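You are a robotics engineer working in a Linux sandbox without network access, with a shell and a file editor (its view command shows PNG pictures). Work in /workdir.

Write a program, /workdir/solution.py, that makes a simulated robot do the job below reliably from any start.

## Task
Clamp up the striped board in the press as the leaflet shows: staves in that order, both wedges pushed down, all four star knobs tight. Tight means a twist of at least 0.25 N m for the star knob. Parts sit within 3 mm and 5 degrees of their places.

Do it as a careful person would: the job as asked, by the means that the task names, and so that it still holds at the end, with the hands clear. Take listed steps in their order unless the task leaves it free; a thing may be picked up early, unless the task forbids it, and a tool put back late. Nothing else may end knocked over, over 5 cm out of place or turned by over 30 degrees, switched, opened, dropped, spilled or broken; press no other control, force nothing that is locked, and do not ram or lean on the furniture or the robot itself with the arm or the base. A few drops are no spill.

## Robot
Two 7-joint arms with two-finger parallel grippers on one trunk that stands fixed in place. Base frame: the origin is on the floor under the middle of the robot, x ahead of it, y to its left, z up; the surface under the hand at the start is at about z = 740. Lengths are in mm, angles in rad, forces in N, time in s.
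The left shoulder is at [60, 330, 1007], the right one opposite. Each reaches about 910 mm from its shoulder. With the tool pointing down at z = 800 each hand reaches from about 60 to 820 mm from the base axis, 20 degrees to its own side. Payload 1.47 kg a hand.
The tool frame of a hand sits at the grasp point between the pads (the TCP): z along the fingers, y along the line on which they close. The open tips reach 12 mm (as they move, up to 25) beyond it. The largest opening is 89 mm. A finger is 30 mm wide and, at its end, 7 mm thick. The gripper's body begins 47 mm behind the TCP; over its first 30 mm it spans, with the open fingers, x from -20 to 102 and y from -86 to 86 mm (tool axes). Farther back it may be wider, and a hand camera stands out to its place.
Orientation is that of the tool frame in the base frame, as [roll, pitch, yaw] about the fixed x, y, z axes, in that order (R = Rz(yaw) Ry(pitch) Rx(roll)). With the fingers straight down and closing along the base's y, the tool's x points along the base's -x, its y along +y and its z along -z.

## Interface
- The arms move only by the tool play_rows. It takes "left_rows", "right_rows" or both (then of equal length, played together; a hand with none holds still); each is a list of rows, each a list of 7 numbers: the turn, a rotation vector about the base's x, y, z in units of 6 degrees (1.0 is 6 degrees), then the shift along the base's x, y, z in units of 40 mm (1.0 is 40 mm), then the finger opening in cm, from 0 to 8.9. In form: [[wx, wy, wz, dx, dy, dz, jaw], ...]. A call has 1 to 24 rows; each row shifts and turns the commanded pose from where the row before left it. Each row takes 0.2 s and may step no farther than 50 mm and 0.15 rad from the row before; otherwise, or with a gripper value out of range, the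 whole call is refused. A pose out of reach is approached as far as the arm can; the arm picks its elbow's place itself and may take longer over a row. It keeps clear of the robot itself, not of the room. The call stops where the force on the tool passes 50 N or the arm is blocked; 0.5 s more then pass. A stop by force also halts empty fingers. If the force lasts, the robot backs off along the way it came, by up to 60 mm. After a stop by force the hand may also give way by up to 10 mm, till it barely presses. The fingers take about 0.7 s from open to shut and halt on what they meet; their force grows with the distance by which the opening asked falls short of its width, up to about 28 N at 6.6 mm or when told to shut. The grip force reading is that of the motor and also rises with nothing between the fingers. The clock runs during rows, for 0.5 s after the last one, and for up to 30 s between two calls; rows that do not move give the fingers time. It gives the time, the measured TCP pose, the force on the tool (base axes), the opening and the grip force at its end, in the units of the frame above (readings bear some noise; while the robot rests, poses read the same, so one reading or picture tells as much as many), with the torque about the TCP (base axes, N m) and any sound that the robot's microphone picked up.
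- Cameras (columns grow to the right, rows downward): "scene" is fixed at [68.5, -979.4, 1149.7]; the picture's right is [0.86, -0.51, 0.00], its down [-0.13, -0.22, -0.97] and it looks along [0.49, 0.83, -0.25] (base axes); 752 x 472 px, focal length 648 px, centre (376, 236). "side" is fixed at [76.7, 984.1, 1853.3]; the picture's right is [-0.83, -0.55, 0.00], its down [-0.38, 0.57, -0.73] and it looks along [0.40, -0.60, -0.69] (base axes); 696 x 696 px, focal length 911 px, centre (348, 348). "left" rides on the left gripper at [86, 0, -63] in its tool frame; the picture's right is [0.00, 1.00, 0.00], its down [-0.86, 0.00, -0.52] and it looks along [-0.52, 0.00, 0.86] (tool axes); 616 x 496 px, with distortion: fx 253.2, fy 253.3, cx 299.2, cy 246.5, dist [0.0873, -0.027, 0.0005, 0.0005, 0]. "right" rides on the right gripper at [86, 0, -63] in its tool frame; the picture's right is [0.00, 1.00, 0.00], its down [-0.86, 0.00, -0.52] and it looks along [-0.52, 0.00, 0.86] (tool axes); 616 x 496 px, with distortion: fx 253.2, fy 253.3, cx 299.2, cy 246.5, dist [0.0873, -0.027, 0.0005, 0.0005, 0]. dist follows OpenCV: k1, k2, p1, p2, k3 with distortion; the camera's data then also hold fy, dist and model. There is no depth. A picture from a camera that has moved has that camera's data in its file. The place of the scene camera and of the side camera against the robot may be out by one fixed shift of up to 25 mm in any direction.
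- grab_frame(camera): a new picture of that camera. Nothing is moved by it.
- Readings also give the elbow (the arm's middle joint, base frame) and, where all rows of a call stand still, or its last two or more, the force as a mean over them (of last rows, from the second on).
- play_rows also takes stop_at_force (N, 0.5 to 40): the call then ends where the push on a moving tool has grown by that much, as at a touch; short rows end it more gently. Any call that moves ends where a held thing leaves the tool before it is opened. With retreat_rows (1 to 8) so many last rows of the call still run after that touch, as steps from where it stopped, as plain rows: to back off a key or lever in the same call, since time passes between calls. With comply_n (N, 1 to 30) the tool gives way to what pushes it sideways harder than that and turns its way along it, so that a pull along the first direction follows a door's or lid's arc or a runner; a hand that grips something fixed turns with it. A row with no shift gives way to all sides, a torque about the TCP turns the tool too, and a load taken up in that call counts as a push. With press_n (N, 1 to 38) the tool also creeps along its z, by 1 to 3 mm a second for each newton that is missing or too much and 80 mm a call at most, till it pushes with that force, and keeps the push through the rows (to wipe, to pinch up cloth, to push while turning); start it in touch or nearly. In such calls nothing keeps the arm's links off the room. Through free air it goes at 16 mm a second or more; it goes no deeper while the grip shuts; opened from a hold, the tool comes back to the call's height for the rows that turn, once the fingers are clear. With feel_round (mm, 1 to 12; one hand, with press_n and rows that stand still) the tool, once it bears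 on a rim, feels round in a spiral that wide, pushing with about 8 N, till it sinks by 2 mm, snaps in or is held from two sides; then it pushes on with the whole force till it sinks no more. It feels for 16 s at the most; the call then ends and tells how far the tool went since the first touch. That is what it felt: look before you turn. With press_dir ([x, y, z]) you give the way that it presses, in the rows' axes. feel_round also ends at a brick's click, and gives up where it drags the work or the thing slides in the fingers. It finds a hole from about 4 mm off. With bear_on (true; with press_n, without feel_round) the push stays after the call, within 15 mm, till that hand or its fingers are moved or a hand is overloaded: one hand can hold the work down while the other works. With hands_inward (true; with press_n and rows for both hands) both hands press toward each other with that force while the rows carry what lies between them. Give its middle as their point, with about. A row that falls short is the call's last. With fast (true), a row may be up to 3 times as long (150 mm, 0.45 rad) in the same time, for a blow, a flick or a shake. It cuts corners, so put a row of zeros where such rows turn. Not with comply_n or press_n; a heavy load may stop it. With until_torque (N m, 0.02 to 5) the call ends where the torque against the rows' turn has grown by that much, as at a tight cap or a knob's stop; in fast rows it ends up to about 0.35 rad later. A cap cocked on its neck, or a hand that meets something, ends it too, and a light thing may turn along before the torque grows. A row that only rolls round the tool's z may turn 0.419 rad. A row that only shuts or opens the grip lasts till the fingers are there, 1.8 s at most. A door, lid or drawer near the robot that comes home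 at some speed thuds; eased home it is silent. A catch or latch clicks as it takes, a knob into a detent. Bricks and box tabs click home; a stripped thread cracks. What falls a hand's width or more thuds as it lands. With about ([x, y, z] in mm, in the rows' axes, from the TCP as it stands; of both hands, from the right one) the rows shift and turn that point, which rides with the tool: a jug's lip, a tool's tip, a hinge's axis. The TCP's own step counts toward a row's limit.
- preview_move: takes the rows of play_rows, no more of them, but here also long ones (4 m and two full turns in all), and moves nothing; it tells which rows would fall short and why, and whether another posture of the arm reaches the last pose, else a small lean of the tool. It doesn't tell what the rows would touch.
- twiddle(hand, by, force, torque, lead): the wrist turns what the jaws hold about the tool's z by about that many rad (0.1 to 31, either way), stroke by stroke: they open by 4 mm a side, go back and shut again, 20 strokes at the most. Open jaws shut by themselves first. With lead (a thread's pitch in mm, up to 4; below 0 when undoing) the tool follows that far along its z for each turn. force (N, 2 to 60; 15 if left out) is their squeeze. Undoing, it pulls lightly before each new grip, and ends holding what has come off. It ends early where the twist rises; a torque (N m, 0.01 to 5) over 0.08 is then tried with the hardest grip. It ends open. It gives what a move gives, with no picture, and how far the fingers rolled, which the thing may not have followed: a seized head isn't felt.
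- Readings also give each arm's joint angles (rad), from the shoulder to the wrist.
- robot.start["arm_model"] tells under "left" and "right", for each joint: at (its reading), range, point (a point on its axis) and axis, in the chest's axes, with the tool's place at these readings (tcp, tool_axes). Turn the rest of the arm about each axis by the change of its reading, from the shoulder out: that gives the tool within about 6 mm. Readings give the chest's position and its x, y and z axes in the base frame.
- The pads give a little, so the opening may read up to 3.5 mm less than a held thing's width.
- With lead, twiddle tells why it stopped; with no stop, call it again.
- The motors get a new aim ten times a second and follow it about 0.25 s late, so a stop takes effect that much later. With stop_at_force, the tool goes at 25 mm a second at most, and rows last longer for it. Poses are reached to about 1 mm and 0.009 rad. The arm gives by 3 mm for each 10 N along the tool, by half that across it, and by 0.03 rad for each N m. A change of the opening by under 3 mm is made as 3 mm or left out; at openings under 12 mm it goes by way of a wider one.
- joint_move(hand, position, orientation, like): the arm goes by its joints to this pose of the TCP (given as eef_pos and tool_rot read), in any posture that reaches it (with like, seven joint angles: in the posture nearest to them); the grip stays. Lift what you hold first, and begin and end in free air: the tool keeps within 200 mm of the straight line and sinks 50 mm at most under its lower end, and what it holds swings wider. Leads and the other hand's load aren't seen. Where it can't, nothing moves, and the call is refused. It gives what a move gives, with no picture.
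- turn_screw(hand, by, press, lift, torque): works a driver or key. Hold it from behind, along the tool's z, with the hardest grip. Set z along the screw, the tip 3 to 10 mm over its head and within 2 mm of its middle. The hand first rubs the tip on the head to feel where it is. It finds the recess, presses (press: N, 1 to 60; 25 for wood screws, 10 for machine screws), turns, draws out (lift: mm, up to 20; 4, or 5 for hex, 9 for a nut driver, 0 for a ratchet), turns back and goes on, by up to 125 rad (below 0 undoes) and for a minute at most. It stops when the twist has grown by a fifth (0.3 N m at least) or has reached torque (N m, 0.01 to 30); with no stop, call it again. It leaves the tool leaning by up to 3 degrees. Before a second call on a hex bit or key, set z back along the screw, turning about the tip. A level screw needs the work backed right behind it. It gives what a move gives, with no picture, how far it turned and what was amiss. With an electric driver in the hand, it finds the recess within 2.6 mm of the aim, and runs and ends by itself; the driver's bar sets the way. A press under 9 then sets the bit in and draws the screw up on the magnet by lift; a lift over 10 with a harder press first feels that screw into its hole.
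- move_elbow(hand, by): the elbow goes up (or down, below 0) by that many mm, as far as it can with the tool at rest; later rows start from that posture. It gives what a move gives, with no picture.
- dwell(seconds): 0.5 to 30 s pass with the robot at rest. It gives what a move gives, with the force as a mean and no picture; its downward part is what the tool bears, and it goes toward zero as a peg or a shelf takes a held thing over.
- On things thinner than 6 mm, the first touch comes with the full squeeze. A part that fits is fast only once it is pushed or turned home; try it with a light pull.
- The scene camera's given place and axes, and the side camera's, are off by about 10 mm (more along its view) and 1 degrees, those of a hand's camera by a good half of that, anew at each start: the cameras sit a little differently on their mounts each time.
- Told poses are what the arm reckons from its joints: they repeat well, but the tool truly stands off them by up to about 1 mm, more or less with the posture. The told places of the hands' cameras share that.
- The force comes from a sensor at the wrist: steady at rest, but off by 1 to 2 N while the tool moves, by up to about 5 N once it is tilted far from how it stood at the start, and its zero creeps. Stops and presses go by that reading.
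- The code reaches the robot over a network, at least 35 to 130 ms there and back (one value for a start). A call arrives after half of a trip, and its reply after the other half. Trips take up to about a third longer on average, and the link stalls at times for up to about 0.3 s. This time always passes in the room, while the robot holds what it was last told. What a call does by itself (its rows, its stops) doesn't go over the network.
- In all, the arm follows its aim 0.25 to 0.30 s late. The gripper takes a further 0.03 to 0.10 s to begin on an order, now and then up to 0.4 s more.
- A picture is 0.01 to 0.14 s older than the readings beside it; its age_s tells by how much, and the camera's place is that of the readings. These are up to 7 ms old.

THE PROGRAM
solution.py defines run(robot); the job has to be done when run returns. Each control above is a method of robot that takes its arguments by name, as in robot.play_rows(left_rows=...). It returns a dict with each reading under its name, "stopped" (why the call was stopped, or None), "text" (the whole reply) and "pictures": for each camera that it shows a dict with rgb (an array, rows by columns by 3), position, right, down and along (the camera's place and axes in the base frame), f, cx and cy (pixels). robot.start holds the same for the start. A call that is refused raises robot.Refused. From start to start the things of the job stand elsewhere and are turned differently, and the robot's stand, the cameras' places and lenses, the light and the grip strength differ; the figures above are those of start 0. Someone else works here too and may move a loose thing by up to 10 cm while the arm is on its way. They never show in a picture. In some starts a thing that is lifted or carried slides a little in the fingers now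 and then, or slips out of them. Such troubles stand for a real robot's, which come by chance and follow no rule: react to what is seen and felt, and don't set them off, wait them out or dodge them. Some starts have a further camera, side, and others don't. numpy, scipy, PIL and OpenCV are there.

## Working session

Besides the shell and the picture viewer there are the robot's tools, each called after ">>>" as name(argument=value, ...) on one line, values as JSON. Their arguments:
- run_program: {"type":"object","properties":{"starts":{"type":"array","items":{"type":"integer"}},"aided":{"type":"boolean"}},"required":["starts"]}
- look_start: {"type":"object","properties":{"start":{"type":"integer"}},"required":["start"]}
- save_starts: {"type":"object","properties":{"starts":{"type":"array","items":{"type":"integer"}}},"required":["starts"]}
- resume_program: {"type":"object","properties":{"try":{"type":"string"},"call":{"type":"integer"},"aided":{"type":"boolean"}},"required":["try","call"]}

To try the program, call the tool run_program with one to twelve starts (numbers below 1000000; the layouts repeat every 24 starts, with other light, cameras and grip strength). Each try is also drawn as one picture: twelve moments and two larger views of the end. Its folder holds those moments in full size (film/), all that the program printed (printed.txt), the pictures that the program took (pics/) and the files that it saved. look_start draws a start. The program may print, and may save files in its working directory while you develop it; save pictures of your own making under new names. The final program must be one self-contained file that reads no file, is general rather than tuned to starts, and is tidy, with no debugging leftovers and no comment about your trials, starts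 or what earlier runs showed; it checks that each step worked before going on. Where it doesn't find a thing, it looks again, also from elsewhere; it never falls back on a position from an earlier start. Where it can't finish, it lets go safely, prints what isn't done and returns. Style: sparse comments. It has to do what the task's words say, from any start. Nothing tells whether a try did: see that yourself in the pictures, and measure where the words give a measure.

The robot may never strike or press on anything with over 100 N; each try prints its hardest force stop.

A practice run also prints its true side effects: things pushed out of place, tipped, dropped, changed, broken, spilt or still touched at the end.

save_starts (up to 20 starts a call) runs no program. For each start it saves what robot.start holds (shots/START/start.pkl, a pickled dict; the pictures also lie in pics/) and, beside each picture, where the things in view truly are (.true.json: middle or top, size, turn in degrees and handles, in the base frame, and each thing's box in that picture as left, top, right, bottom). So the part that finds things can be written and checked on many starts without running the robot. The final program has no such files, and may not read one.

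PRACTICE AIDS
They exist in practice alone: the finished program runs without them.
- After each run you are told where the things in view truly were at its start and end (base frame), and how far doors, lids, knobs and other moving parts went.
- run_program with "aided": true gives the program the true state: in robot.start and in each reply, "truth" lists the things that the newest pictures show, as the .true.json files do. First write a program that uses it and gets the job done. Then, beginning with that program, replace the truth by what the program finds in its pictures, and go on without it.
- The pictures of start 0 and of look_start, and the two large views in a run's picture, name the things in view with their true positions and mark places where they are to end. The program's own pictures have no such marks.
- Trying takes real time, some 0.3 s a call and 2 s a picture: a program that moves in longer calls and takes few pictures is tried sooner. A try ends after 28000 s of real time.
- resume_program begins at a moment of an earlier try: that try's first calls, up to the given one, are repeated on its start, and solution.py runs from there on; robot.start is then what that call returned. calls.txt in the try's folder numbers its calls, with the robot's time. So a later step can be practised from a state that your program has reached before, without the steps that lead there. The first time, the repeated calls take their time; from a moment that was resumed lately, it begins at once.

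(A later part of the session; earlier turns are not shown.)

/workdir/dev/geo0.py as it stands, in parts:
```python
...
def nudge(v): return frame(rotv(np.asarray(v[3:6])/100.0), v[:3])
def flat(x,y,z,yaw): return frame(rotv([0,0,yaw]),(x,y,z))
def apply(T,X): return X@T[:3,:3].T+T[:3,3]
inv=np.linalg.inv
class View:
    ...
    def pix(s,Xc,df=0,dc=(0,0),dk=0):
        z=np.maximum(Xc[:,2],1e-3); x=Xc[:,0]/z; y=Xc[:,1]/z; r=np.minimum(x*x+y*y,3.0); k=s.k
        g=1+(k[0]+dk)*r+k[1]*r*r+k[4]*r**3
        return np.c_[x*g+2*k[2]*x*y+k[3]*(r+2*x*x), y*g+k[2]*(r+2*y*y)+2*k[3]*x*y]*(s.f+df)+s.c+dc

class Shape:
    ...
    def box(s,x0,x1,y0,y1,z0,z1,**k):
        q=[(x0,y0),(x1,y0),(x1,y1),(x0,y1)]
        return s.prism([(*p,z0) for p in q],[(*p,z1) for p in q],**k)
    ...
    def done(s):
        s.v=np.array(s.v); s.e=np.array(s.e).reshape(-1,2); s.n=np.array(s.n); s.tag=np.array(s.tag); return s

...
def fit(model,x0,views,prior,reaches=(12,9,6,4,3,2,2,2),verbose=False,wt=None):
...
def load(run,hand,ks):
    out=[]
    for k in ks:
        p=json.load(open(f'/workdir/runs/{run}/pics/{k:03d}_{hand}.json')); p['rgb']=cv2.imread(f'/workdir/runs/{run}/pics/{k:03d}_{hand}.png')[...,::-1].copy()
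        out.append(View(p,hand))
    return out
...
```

View /workdir/tmp/m.png

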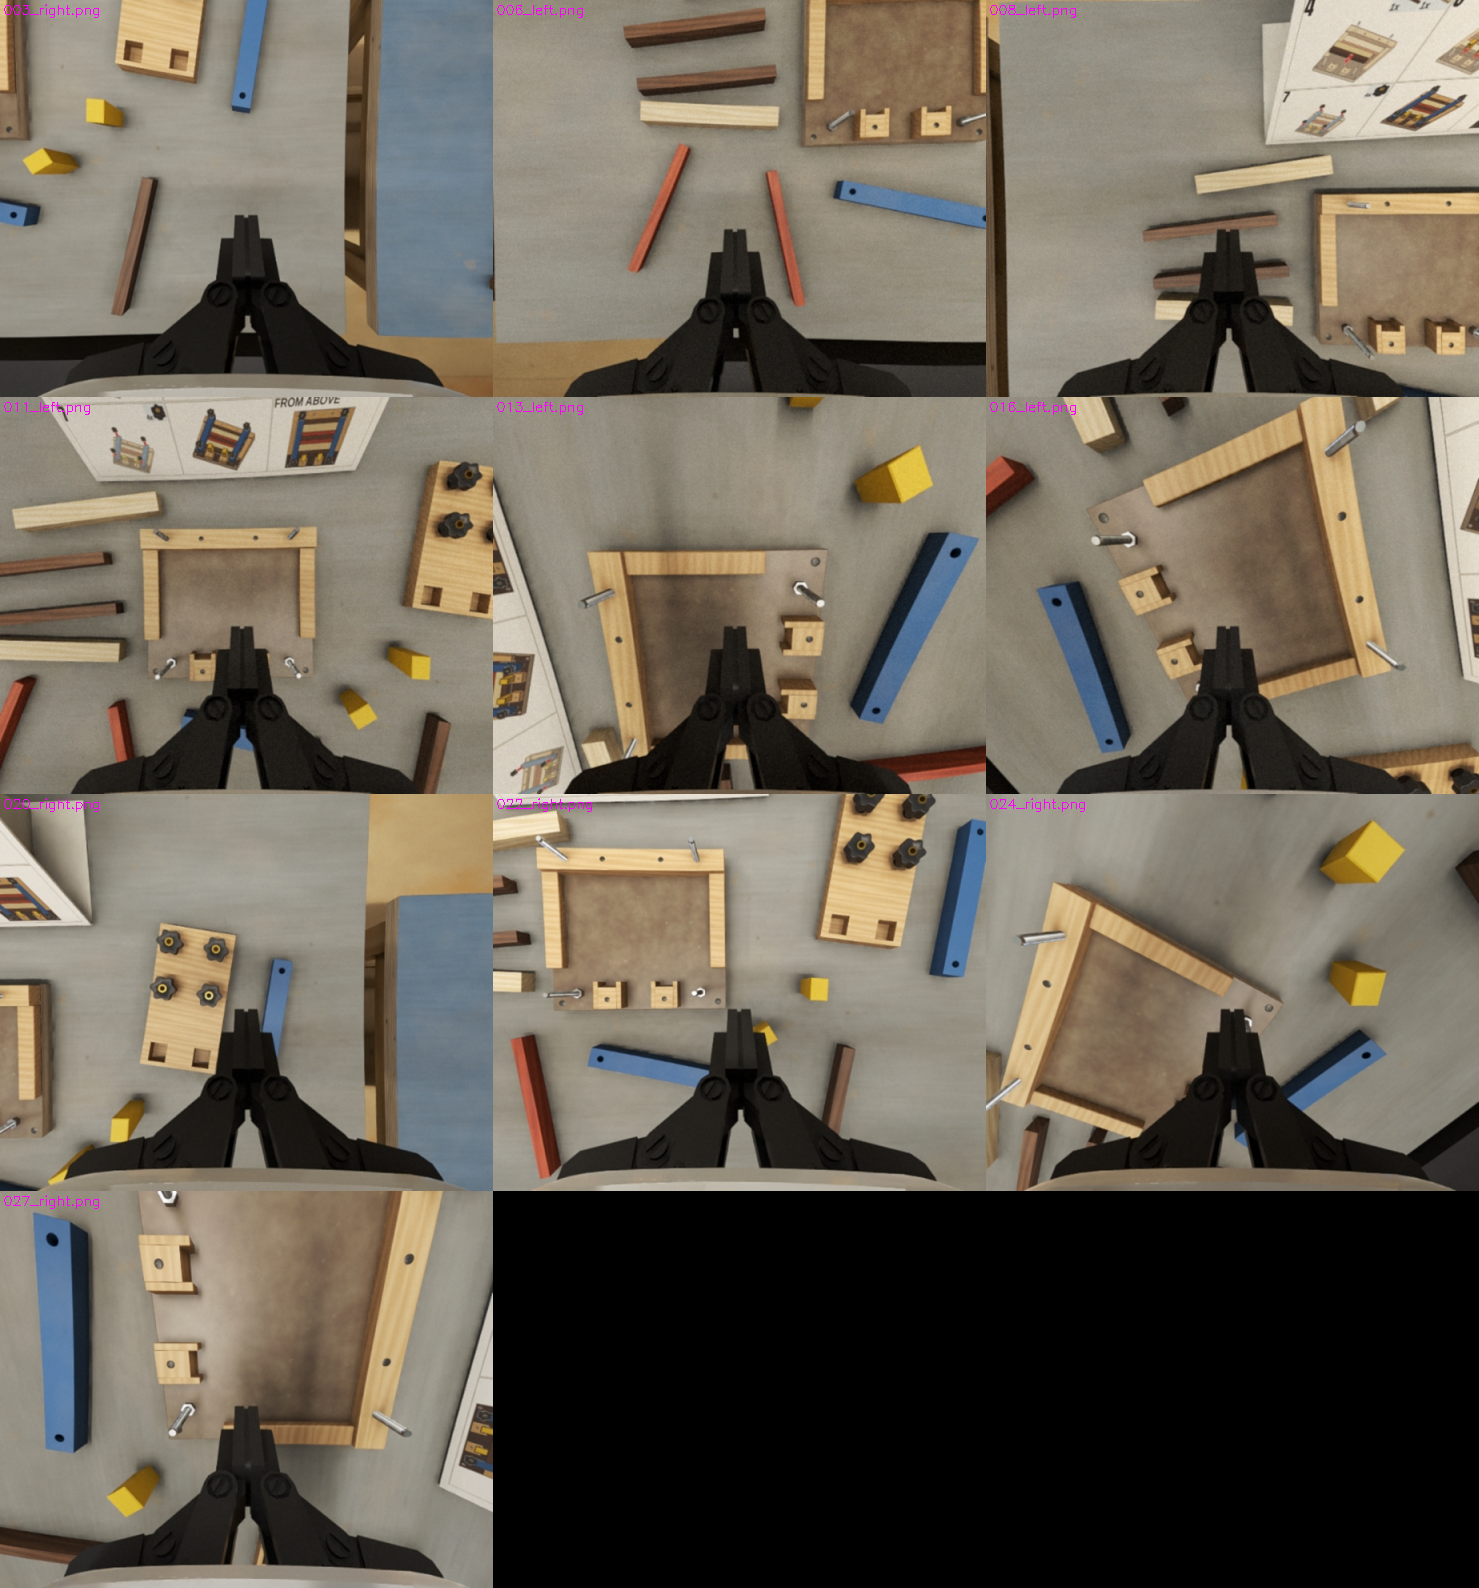

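```bash
cd /workdir/dev; cat > m_col.py <<'E'
from geo0 import *
import sys,os; sys.path.insert(0,'/workdir'); from mont import mont
def press():
    s=Shape()
    s.box(-208,30,-135,135,0,18); s.box(0,30,-135,135,18,36)
    for q in (-1,1):
        s.box(-142,0,q*112,q*135,18,30); c=q*42; s.box(-204,-172,c-13,c+13,18,38)
        for p in (-1,1): s.box(-204,-163.6,c+p*13,c+p*20,18,38)
    return s.done()
PR=press()
def ortho(v,T,img,z,cell=2,box=(250,1000,-550,700)):
    gx,gy=np.meshgrid(np.arange(box[0],box[1],cell),np.arange(box[2],box[3],cell),indexing='ij')
    Xc=apply(inv(T),np.c_[gx.ravel(),gy.ravel(),np.full(gx.size,z)]); uv=v.pix(Xc).astype(np.float32); uv[(Xc[:,2]<10)|(np.hypot(Xc[:,0],Xc[:,1])>1.65*Xc[:,2])]=-99
    return cv2.remap(img,uv[:,0].reshape(gx.shape),uv[:,1].reshape(gx.shape),cv2.INTER_LINEAR,borderValue=0)
rows=[]
for s in range(24):
    st=pickle.load(open(f'../shots/{s}/start.pkl','rb')); out=[]
    th={}
    for f in glob.glob(f'../shots/{s}/pics/*.true.json'):
        for t in json.load(open(f))['things']: th[(t['name'],tuple(t['centre']))]=t
    things=[t for t in th.values() if any(w in t['name'] for w in ('stave','wedge','clamping','knob')) and abs(t['centre'][1])<700]
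    shp=[(Shape().box(-t['size'][0]/2,t['size'][0]/2,-t['size'][1]/2,t['size'][1]/2,0,t['size'][2]).done(),flat(*t['centre'][:2],t['foot_top_z'][0],np.radians(t['yaw']))) for t in things]
    for cam in ('left','right','side'):
        v=View(st['pictures'][cam],cam)
        v.mask=cv2.dilate((v.img.max(2)<45).astype(np.uint8),np.ones((5,5))) if cam!='side' else np.zeros(v.img.shape[:2],np.uint8)
        if cam!='side': v.mask[:300]=0
        use=[i for i,t in enumerate(things) if 'knob' not in t['name'] and 'wedge' not in t['name']]
        def model(x): C=inv(v.told@nudge(x)); return [(shp[i][0],[C@shp[i][1]]) for i in use],[{}]
        x0=np.zeros(6)
        # init from true boxes
        tb=[t for t in json.load(open(f'../shots/{s}/pics/000_{cam}.true.json'))['things'] if 'box' in t and 'knob' in t['name'] or 'box' in t and ('stave' in t['name'] or 'bar' in t['name']) and abs(t['centre'][1])<700]
        if len(tb)<3: continue
        def bres(x):
            C=inv(v.told@nudge(x)); r=[]
            for t in tb:
                k=[i for i,u in enumerate(things) if u['centre']==t['centre']]
                if not k: continue
                uv=v.pix(apply(C@shp[k[0]][1],shp[k[0]][0].v)); r+=list(np.r_[uv.min(0),uv.max(0)]-t['box'])
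            return np.r_[r,x/8]
        from scipy.optimize import least_squares
        x=least_squares(bres,x0,loss='cauchy').x
        try: x,sd,obs=fit(model,x,[v],[8,8,8,1,1,1],(4,3,2))
        except Exception as e: continue
        T=v.told@nudge(x); o=ortho(v,T,v.img,740); ok=ortho(v,T,(1-v.mask).astype(np.float32),740)>0.99; ok[:,:50]=0; ok[:,-50:]=0; ok[300:]=0
        tab=np.median(o[ok],0)
        def col(P,X):
            uv=v.pix(apply(inv(T)@P,X)); H,W=v.mask.shape
            if (uv<2).any() or (uv>[W-3,H-3]).any(): return None
            u=np.round(uv).astype(int)
            if v.mask[u[:,1],u[:,0]].any(): return None
            return np.median(v.img[u[:,1],u[:,0]],0)
        if cam!='side':
          for t,(sh,P) in zip(things,shp):
            a=np.array(t['size'])/2; X=np.random.uniform(-0.6,0.6,(40,3))*a; X[:,2]=t['size'][2]
            if 'knob' in t['name']: an=np.random.uniform(0,7,40); X[:,0]=12*np.cos(an); X[:,1]=12*np.sin(an)
            c=col(P,X)
            if c is not None: rows.append((t['name'],s,cam,c,tab))
        o=ortho(v,T,v.img/tab.astype(np.float32),773); F=np.clip(o[...,0]-o[...,2],0,0.6)
        tp=np.zeros((135,151),np.float32); cv2.rectangle(tp,(8,112),(142,126),1,-1); cv2.rectangle(tp,(8,41),(19,112),1,-1); cv2.rectangle(tp,(131,41),(142,112),1,-1)
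        for c in (54,96): cv2.rectangle(tp,(c-10,10),(c+10,27),1,-1)
        r=cv2.matchTemplate(F,tp,cv2.TM_CCOEFF); i,j=np.unravel_index(r.argmax(),r.shape); px,py=250+2*(i+112),-550+2*(j+75)
        if r.max()>600:
            xx,sd,obs=fit(lambda q:([(PR,[inv(T)@flat(q[0],q[1],740,q[2]/100)])],[{}]),[px,py,0],[v],[20,20,10],(4,3,2)); out.append((cam,xx.round(1).tolist(),int(r.max())))
            if cam!='side':
              P=flat(xx[0],xx[1],740,xx[2]/100)
              for n,X in (('rail',np.c_[np.linspace(-130,-10,30),np.full(30,123),np.full(30,30)]),('rail',np.c_[np.linspace(-130,-10,30),np.full(30,-123),np.full(30,30)]),('plate',np.c_[np.linspace(-150,-30,30),np.zeros(30),np.full(30,18)])):
                c=col(P,X)
                if c is not None: rows.append((n,s,cam,c,tab))
    print(s,out)
pickle.dump(rows,open('cols.pkl','wb'))
for n in sorted(set(r[0] for r in rows)):
    q=np.array([r[3]/r[4] for r in rows if r[0]==n]); f=np.c_[np.log(q[:,0]/q[:,1]),np.log(q[:,2]/q[:,1]),np.log(q.max(1))]
    print(n,len(q),'r/g',np.percentile(f[:,0],[0,5,50,95,100]),'b/g',np.percentile(f[:,1],[0,5,50,95,100]),'L',np.percentile(f[:,2],[0,5,50,95,100]))
tabs=np.array([r[4] for r in rows]); print('table',tabs.min(0),tabs.max(0),np.percentile(np.log(tabs[:,0]/tabs[:,1]),[0,50,100]),np.percentile(np.log(tabs[:,2]/tabs[:,1]),[0,50,100]))
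E
time python3 m_col.py
```

```text
0 [('left', [518.7, 366.2, 0.5], 672), ('side', [730.2, 100.1, -0.0], 734)]
1 [('left', [524.4, 364.5, 0.5], 603), ('side', [730.1, 50.5, 0.1], 762)]
2 [('left', [729.7, 50.1, 0.2], 735), ('side', [729.9, 60.0, 0.1], 987)]
3 [('left', [729.9, 150.2, -0.1], 705), ('side', [730.2, 150.2, 0.1], 1153)]
4 [('left', [729.6, 149.2, -0.1], 769), ('side', [731.9, 150.0, 0.0], 1088)]
5 [('side', [729.8, 158.6, -0.1], 920)]
6 [('side', [730.1, 57.8, 0.0], 723)]
7 []
8 [('side', [732.2, 108.4, 0.1], 654)]
9 [('left', [730.3, 50.0, 0.2], 782), ('right', [730.6, 41.3, -0.4], 640), ('side', [729.9, 56.6, -0.1], 1022)]
10 [('side', [729.9, 0.8, 0.1], 1055)]
11 [('left', [729.8, 100.0, 0.0], 862), ('side', [738.0, 99.6, -0.1], 862)]
12 [('left', [729.9, 0.1, 0.1], 811), ('side', [730.0, 0.8, 0.1], 1154)]
13 [('side', [729.4, 49.8, -0.2], 1030)]
14 [('left', [779.8, 100.9, 0.3], 613), ('side', [782.6, 106.7, -0.1], 786)]
15 [('side', [730.6, 100.0, -0.2], 931)]
16 [('left', [729.7, 49.7, -0.1], 612), ('side', [730.9, 50.1, 0.0], 922)]
17 [('left', [730.3, 50.4, 0.1], 609), ('side', [731.0, 50.2, -0.0], 973)]
18 [('left', [729.5, 99.6, -0.2], 881), ('side', [729.8, 100.6, 0.1], 1283)]
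19 [('left', [730.1, 150.2, 0.0], 692), ('side', [730.3, 143.4, 0.2], 627)]
20 [('left', [729.6, 99.9, -0.2], 959), ('side', [731.9, 99.0, -0.6], 763)]
21 [('right', [730.0, 99.6, -0.3], 689), ('side', [730.1, 92.5, -0.0], 780)]
22 [('side', [729.8, 149.7, -0.1], 738)]
23 [('left', [729.6, 100.2, -0.0], 642), ('side', [735.1, 91.6, 0.1], 734)]
ash stave 31 r/g [-0.05 -0.01  0.04  0.07  0.08] b/g [-0.15 -0.13 -0.09 -0.05 -0.02] L [0.29 0.31 0.43 0.5  0.56]
blue clamping bar 54 r/g [-0.56 -0.53 -0.45 -0.34 -0.26] b/g [0.26 0.3  0.4  0.48 0.52] L [0.15 0.16 0.21 0.27 0.29]
knob holder 2 r/g [0.14 0.14 0.14 0.15 0.15] b/g [-0.29 -0.29 -0.27 -0.25 -0.25] L [0.26 0.27 0.3  0.33 0.34]
padauk stave 48 r/g [0.49 0.52 0.62 0.71 0.74] b/g [-0.34 -0.3  -0.22 -0.16 -0.13] L [0.08 0.15 0.23 0.32 0.33]
plate 16 r/g [-0.02 -0.02  0.14  0.15  0.15] b/g [-0.18 -0.18 -0.16  0.01  0.01] L [-0.15 -0.12 -0.06  0.07  0.08]
rail 33 r/g [-0.03  0.03  0.12  0.15  0.16] b/g [-0.3  -0.29 -0.24  0.01  0.02] L [-0.    0.05  0.42  0.46  0.5 ]
star knob 58 r/g [-0.02 -0.01  0.03  0.11  0.15] b/g [-0.28 -0.23 -0.03  0.04  0.05] L [-1.13 -0.92 -0.69  0.09  0.19]
walnut stave 50 r/g [0.15 0.18 0.24 0.29 0.31] b/g [-0.23 -0.23 -0.17 -0.12 -0.06] L [-0.36 -0.3  -0.15 -0.02  0.08]
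yellow wedge 52 r/g [0.   0.05 0.11 0.15 0.16] b/g [-1.29 -1.26 -1.04 -0.44  0.01] L [-0.15  0.15  0.4   0.48  0.49]
table [125.33 122.57 111.17] [208.35 210.94 204.04] [-0.05  0.02  0.13] [-0.15 -0.07 -0.  ]
real	0m13.455s
user	0m22.318s
sys	0m1.010s
```

```bash
cd /workdir; ls; ls dev runs; cat dev/geo0.py
```

```text
dev
mont.py
pics
runs
shots
solution.py
start0
t1.py
t_tri.py
tmp
tools_a.py
tools_b.py
dev:
__pycache__
arm0.py
cols.pkl
geo0.py
m_col.py
m_parts.py
m_parts2.py
m_press.py
press_fit.pkl

runs:
003_start2
004_start2
005_start2
006_start2
007_start0
007_start1
007_start3
007_start5
import numpy as np, cv2, json, glob, pickle
from scipy.spatial.transform import Rotation as Ro
np.set_printoptions(precision=2,suppress=True,linewidth=200)

def rotv(w): return Ro.from_rotvec(w).as_matrix()
def frame(R=np.eye(3), p=(0,0,0)):
    T=np.eye(4); T[:3,:3]=R; T[:3,3]=p; return T
def nudge(v): return frame(rotv(np.asarray(v[3:6])/100.0), v[:3])
def flat(x,y,z,yaw): return frame(rotv([0,0,yaw]),(x,y,z))
def apply(T,X): return X@T[:3,:3].T+T[:3,3]
inv=np.linalg.inv

class View:
    def __init__(s,pic,hand,jaw=89,T=None):
        s.rgb=pic['rgb']; s.hand=hand; s.jaw=jaw
        s.img=cv2.GaussianBlur(s.rgb.astype(np.float32),(0,0),0.7)
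        R=np.array([pic['right'],pic['down'],pic['along']]).T
        U,_,V=np.linalg.svd(R)
        s.told=frame(U@V,pic['position']) if T is None else T
        s.f=np.array([pic['f'],pic.get('fy',pic['f'])]); s.c=np.array([pic['cx'],pic['cy']]); s.k=np.array(pic.get('dist',np.zeros(5)))
    def pix(s,Xc,df=0,dc=(0,0),dk=0):
        z=np.maximum(Xc[:,2],1e-3); x=Xc[:,0]/z; y=Xc[:,1]/z; r=np.minimum(x*x+y*y,3.0); k=s.k
        g=1+(k[0]+dk)*r+k[1]*r*r+k[4]*r**3
        return np.c_[x*g+2*k[2]*x*y+k[3]*(r+2*x*x), y*g+k[2]*(r+2*y*y)+2*k[3]*x*y]*(s.f+df)+s.c+dc

class Shape:
    def __init__(s): s.v=[]; s.e=[]; s.n=[]; s.solids=[]; s.tag=[]
    def prism(s,lo,hi,tag='',edges=True):
        lo=np.array(lo,float); hi=np.array(hi,float); n=len(lo); b=len(s.v); s.v+=list(lo)+list(hi)
        mid=(lo.mean(0)+hi.mean(0))/2
        def pl(a,b_,c):
            N=np.cross(b_-a,c-a); N/=np.linalg.norm(N)
            return (N,N@a) if N@(a-mid)>0 else (-N,-N@a)
        P=[pl(lo[i],lo[(i+1)%n],hi[i]) for i in range(n)]+[pl(*lo[[0,n//3,2*n//3]]),pl(*hi[[0,n//3,2*n//3]])]
        s.solids.append((np.array([p[0] for p in P]),np.array([p[1] for p in P])))
        if edges:
          for i in range(n):
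            j=(i+1)%n
            for e,f in (((i,j),(i,n)),((n+i,n+j),(i,n+1)),((j,n+j),(i,j))):
                s.e.append((b+e[0],b+e[1])); s.n.append((P[f[0]][0],P[f[1]][0])); s.tag.append(tag)
        return s
    def box(s,x0,x1,y0,y1,z0,z1,**k):
        q=[(x0,y0),(x1,y0),(x1,y1),(x0,y1)]
        return s.prism([(*p,z0) for p in q],[(*p,z1) for p in q],**k)
    def rod(s,x,y,r,z0,z1,n=16,**k):
        a=np.arange(n)*2*np.pi/n; q=np.c_[x+r*np.cos(a),y+r*np.sin(a)]
        return s.prism([(*p,z0) for p in q],[(*p,z1) for p in q],**k)
    def loop(s,pts,normal=(0,0,1),tag='mark'):
        b=len(s.v); n=len(pts); s.v+=[np.array(p,float) for p in pts]; N=np.array(normal,float)
        for i in range(n): s.e.append((b+i,b+(i+1)%n)); s.n.append((N,N*0)); s.tag.append(tag)
        return s
    def ring(s,x,y,z,r,n=12,**k):
        a=np.arange(n)*2*np.pi/n; r=r*2/(1+np.cos(np.pi/n))*1.0/((1+np.cos(np.pi/n))/2)**0*1.0
        r=r*(1+np.cos(np.pi/n))/2/np.cos(np.pi/n)
        return s.loop(np.c_[x+r*np.cos(a),y+r*np.sin(a),np.full(n,z)],**k)
    def done(s):
        s.v=np.array(s.v); s.e=np.array(s.e).reshape(-1,2); s.n=np.array(s.n); s.tag=np.array(s.tag); return s

def hidden(solids,eye,X,shrink=0.3):
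    out=np.zeros(len(X),bool); D=X-eye
    for N,d in solids:
        a=D@N.T; b=(d-shrink)-N@eye
        with np.errstate(divide='ignore',invalid='ignore'): t=b/a
        t0=np.where(a<0,t,0).max(1); t1=np.where(a>0,t,1).min(1)
        out|=(np.maximum(t0,0)<np.minimum(t1,1))
    return out

def samples(shape,view,C,step=6,**kw):
    # C: shape -> camera
    eye=inv(C)[:3,3]; A=shape.v[shape.e[:,0]]; B=shape.v[shape.e[:,1]]
    to=eye-(A+B)/2; dist=np.linalg.norm(to,axis=1); f=np.einsum('eij,ej->ei',shape.n,to/dist[:,None])
    sharp=np.einsum('ej,ej->e',shape.n[:,0],shape.n[:,1])<0.7
    use=np.where(sharp,f.max(1)>0.05,f[:,0]*f[:,1]<0)
    L=np.linalg.norm(np.cross(B-A,to/dist[:,None]),axis=1)*view.f[0]/dist
    n=np.where(use,np.clip(np.round(L/step),1,60),0).astype(int)
    e=np.repeat(np.arange(len(n)),n); t=(np.arange(len(e))-np.repeat(np.cumsum(n)-n,n)+0.5)/n[e]
    X=A[e]+(B-A)[e]*t[:,None]; Xc=apply(C,X); uv=view.pix(Xc,**kw)
    H,W=view.img.shape[:2]
    ok=(Xc[:,2]>20)&(uv[:,0]>4)&(uv[:,0]<W-5)&(uv[:,1]>4)&(uv[:,1]<H-5)&(np.hypot(Xc[:,0],Xc[:,1])<1.65*Xc[:,2])&~hidden(shape.solids,eye,X)
    if hasattr(view,'mask'): ok&=view.mask[np.clip(uv[:,1],0,H-1).astype(int),np.clip(uv[:,0],0,W-1).astype(int)]==0
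    d=(B-A)[e]; d/=np.linalg.norm(d,axis=1)[:,None]
    tan=view.pix(apply(C,X+0.1*d),**kw)-uv; tan/=np.linalg.norm(tan,axis=1)[:,None]+1e-9
    return e[ok],t[ok],uv[ok],tan[ok],np.minimum(L/np.maximum(n,1)/step,1)[e][ok]

def search(view,uv,tan,reach):
    nor=np.c_[-tan[:,1],tan[:,0]]; s=np.arange(-reach-1.5,reach+1.6,0.5)
    prof=0
    for o in (-1.5,0,1.5):
        P=((uv+o*tan)[:,None]+s[None,:,None]*nor[:,None]).astype(np.float32)
        prof=prof+cv2.remap(view.img,P[...,0],P[...,1],cv2.INTER_CUBIC,borderMode=cv2.BORDER_REPLICATE)/3
    g=np.linalg.norm(prof[:,2:]-prof[:,:-2],axis=2); s=s[1:-1]
    peak=(g[:,1:-1]>=g[:,:-2])&(g[:,1:-1]>g[:,2:])
    sc=np.where(peak,np.minimum(g[:,1:-1],25)*np.exp(-0.5*(s[1:-1]/(0.6*reach))**2),0)
    i=sc.argmax(1)+1; r=np.arange(len(uv)); a,b,c=g[r,i-1],g[r,i],g[r,i+1]
    off=s[i]+0.25*(a-c)/np.minimum(a-2*b+c,-1e-6)*(sc.max(1)>0)
    w=np.where(sc.max(1)>0,np.clip((b-3)/9,0,1),0)
    return nor,off,w

def fit(model,x0,views,prior,reaches=(12,9,6,4,3,2,2,2),verbose=False,wt=None):
    # model(x) -> list of (shape, [C per view or None]), lens kw per view
    x=np.array(x0,float); xp=x.copy(); prior=np.array(prior,float)
    for reach in reaches:
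        parts,kws=model(x); obs=[]
        for pi,(sh,Cs) in enumerate(parts):
            for vi,v in enumerate(views):
                if Cs[vi] is None: continue
                e,t,uv,tan,w0=samples(sh,v,Cs[vi],**kws[vi])
                if len(e)==0: continue
                nor,off,w=search(v,uv,tan,reach); w=w*w0
                if wt: w=w*np.array([wt.get(k,1) for k in sh.tag[e]])
                obs.append((pi,vi,e,t,nor,uv+nor*off[:,None],w))
        def res(x):
            parts,kws=model(x); r=[]
            for pi,vi,e,t,nor,tg,w in obs:
                sh,Cs=parts[pi]; X=sh.v[sh.e[e,0]]*(1-t[:,None])+sh.v[sh.e[e,1]]*t[:,None]
                r.append(((views[vi].pix(apply(Cs[vi],X),**kws[vi])-tg)*nor).sum(1))
            return np.concatenate(r)
        W=np.concatenate([o[6] for o in obs]); r=res(x); J=np.array([(res(x+d*0.01)-r)/0.01 for d in np.eye(len(x))]).T
        dx=np.zeros(len(x))
        for it in range(6):
            rr=r+J@dx; w=W/(1+(rr/max(0.5,reach/4))**2)**2
            Hs=(J.T*w)@J+np.diag(1/prior**2); dx=np.linalg.solve(Hs,-(J.T*w)@r-(x-xp)/prior**2)
        x+=dx; rr=r+J@dx
        if verbose: print(reach,len(r),'rms',np.sqrt((w*rr**2).sum()/w.sum()).round(3),'inl',((np.abs(rr)<1)&(W>0)).mean().round(2))
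    return x,np.sqrt(np.diag(inv(Hs))),obs

def draw(view,items,scale=2,**kw):
    im=cv2.resize(view.rgb[...,::-1],None,fx=scale,fy=scale,interpolation=cv2.INTER_CUBIC)
    for sh,C in items:
        e,t,uv,tan,w=samples(sh,view,C,step=3,**kw)
        for p in uv: cv2.circle(im,(int(round(((p[0]+.5)*scale-.5)*16)),int(round(((p[1]+.5)*scale-.5)*16))),10,(255,0,255),-1,cv2.LINE_AA,4)
    return im

def load(run,hand,ks):
    out=[]
    for k in ks:
        p=json.load(open(f'/workdir/runs/{run}/pics/{k:03d}_{hand}.json')); p['rgb']=cv2.imread(f'/workdir/runs/{run}/pics/{k:03d}_{hand}.png')[...,::-1].copy()
        out.append(View(p,hand))
    return out
def fmask(views):
    m=np.max([v.img.max(2) for v in views],0)<75
    m=cv2.dilate(cv2.morphologyEx(m.astype(np.uint8),cv2.MORPH_CLOSE,np.ones((15,15))),np.ones((11,11)))
    for v in views: v.mask=m
```

```bash
cd /workdir; cat dev/arm0.py; cat solution.py; cat mont.py
```

```text
import numpy as np, time
from scipy.spatial.transform import Rotation as Ro
np.set_printoptions(precision=2,suppress=True,linewidth=200)
rad=np.radians
FLIP=np.diag([1.,-1,-1])
def rotv(w): return Ro.from_rotvec(w).as_matrix()
def logv(R): return Ro.from_matrix(R).as_rotvec()
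def wrap(a,period=2*np.pi): return (a+period/2)%period-period/2
def orient(yaw,swing=(0,0)): return rotv([swing[0],swing[1],0])@rotv([0,0,yaw])@FLIP
def lean(heading,tilt): return np.array([np.sin(heading),-np.cos(heading)])*tilt
def split(R):
    z=R[:,2]; sw=lean(np.arctan2(z[1],z[0]),np.arccos(np.clip(-z[2],-1,1)))
    x=rotv([-sw[0],-sw[1],0])@R[:,0]
    return np.arctan2(x[1],x[0]),sw
class Arm:
    def __init__(s,robot,side,S):
        s.robot=robot; s.side=side; s.S=S; s.sh=np.array([60,330 if side=='left' else -330,1007.]); s.jaw=89; s.q=s.measured()
    def get(s,k): return np.array(s.S['r'][s.side+'_'+k])
    def measured(s):
        p=s.get('eef_pos'); yaw,sw=split(Ro.from_euler('xyz',s.get('tool_rot')).as_matrix())
        g=np.arctan2(p[1]-s.sh[1],p[0]-s.sh[0])+s.get('joint angles')[6]*(1 if s.side=='left' else -1)
        return np.r_[p,g+wrap(yaw-g),sw]
    def say(s,tag):
        r=s.S['r']; m=s.measured()
        print(f"{r['time_s']:.1f} {s.side[0]} {tag}",m[:3],np.degrees(m[3:]),'F',s.get('contact_force'),'T',s.get('wrist_torque'),'gap',s.get('finger_gap'),s.get('finger_force'),'J7',s.get('joint angles')[6],r['stopped'] or '')
    def go(s,q,jaw=None,step=45,turn=0.14,pause=0,**kw):
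        q=np.array(q,float); s.jaw=s.jaw if jaw is None else jaw
        d=q-s.q; n=int(max(np.ceil(np.linalg.norm(d[:3])/step),np.ceil(np.linalg.norm(d[3:])/turn),1))
        Q=[s.q+d*k/n for k in range(n+1)]
        rows=[list(logv(orient(b[3],b[4:])@orient(a[3],a[4:]).T)/rad(6))+list((b-a)[:3]/40)+[s.jaw/10] for a,b in zip(Q,Q[1:])]+[[0]*6+[s.jaw/10]]*pause
        for i in range(0,len(rows),24):
            r=s.S['r']=s.robot.play_rows(**{s.side+'_rows':rows[i:i+24]},**kw)
            if r['stopped']: break
        m=s.measured()
        if r['stopped'] or 'press_n' in kw or 'comply_n' in kw: s.q=m
        else: s.q=q+0.2*(m-q)
        s.say('go')
        if kw: print('     ',r['text'].split('time_s')[0].strip(), r['text'].split('chest axes')[1].split('\n',1)[1:] )
        return r
    def fine(s,q,tol=0.4,n=4):
        s.go(q)
        for k in range(n):
            e=np.array(q)-s.measured()
            if np.linalg.norm(e[:2])<tol and abs(e[3])<0.004: break
            s.q=s.q-0.6*e; s.go(q)
    def by(s,d,**kw): return s.go(s.q+np.r_[d,np.zeros(6-len(d))],**kw)
    def grip(s,jaw): return s.go(s.q,jaw)
    def snap(s): return s.robot.grab_frame(camera=s.side)
    def twiddle(s,**kw):
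        r=s.S['r']=s.robot.twiddle(hand=s.side,**kw); s.q=s.measured(); s.jaw=float(s.get('finger_gap')); s.say('twiddle')
        print('     ',r['text'].split('time_s')[0].strip(), r['text'].split('chest axes')[1].split('\n',1)[1:], {k:v for k,v in r.items() if k not in s.robot.start} ); return r
def P(x,y,z,yaw,tilt=0,head=None):
    return np.r_[x,y,z,rad(yaw),lean(rad(yaw if head is None else head),rad(tilt))]
import sys, pickle; sys.path.insert(0,'/workdir/dev')
from arm0 import *
def run(robot):
    S={'r':robot.start}; L=Arm(robot,'left',S); R=Arm(robot,'right',S); out=[]
    def snap(a):
        r=a.snap(); p=r['pictures'][a.side]
        out.append(dict(hand=a.side,pic={k:v for k,v in p.items() if k!='rgb'},truth=r.get('truth'),r={k:v for k,v in S['r'].items() if k not in('pictures','text','truth')}))
    R.go(P(400,-330,990,0,30),0); snap(R)
    L.go(P(400,400,990,0,30),0); snap(L)
    L.go(P(720,430,990,0,30)); snap(L)
    L.go(P(620,130,990,0,30)); snap(L)
    L.go(P(620,70,890,-90,15)); snap(L)
    L.go(P(620,150,890,70,15)); snap(L)
    L.go(P(400,420,990,0,0))
    R.go(P(720,-300,990,0,30)); snap(R)
    R.go(P(520,0,990,0,30)); snap(R)
    R.go(P(590,20,890,-60,10)); snap(R)
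    R.go(P(610,80,890,90,15)); snap(R)
    pickle.dump(out,open('meta.pkl','wb'))
import sys,cv2,numpy as np
def mont(files,out,cols=2,scale=1.0,rot=False):
    ims=[cv2.imread(f) if isinstance(f,str) else f for f in files]
    if rot: ims=[np.ascontiguousarray(i[::-1,::-1]) for i in ims]
    ims=[cv2.resize(i,None,fx=scale,fy=scale,interpolation=cv2.INTER_CUBIC if scale>1 else cv2.INTER_AREA) for i in ims]
    H=max(i.shape[0] for i in ims); W=max(i.shape[1] for i in ims)
    rows=(len(ims)+cols-1)//cols
    g=np.zeros((rows*H,cols*W,3),np.uint8)
    for k,i in enumerate(ims):
        g[k//cols*H:k//cols*H+i.shape[0],k%cols*W:k%cols*W+i.shape[1]]=i
        if isinstance(files[k],str): cv2.putText(g,files[k].split('/')[-1],(k%cols*W+3,k//cols*H+14),0,0.45,(255,0,255),1)
    cv2.imwrite(out,g)
if __name__=='__main__':
    mont(sys.argv[4:],sys.argv[1],int(sys.argv[2]),float(sys.argv[3]))
```

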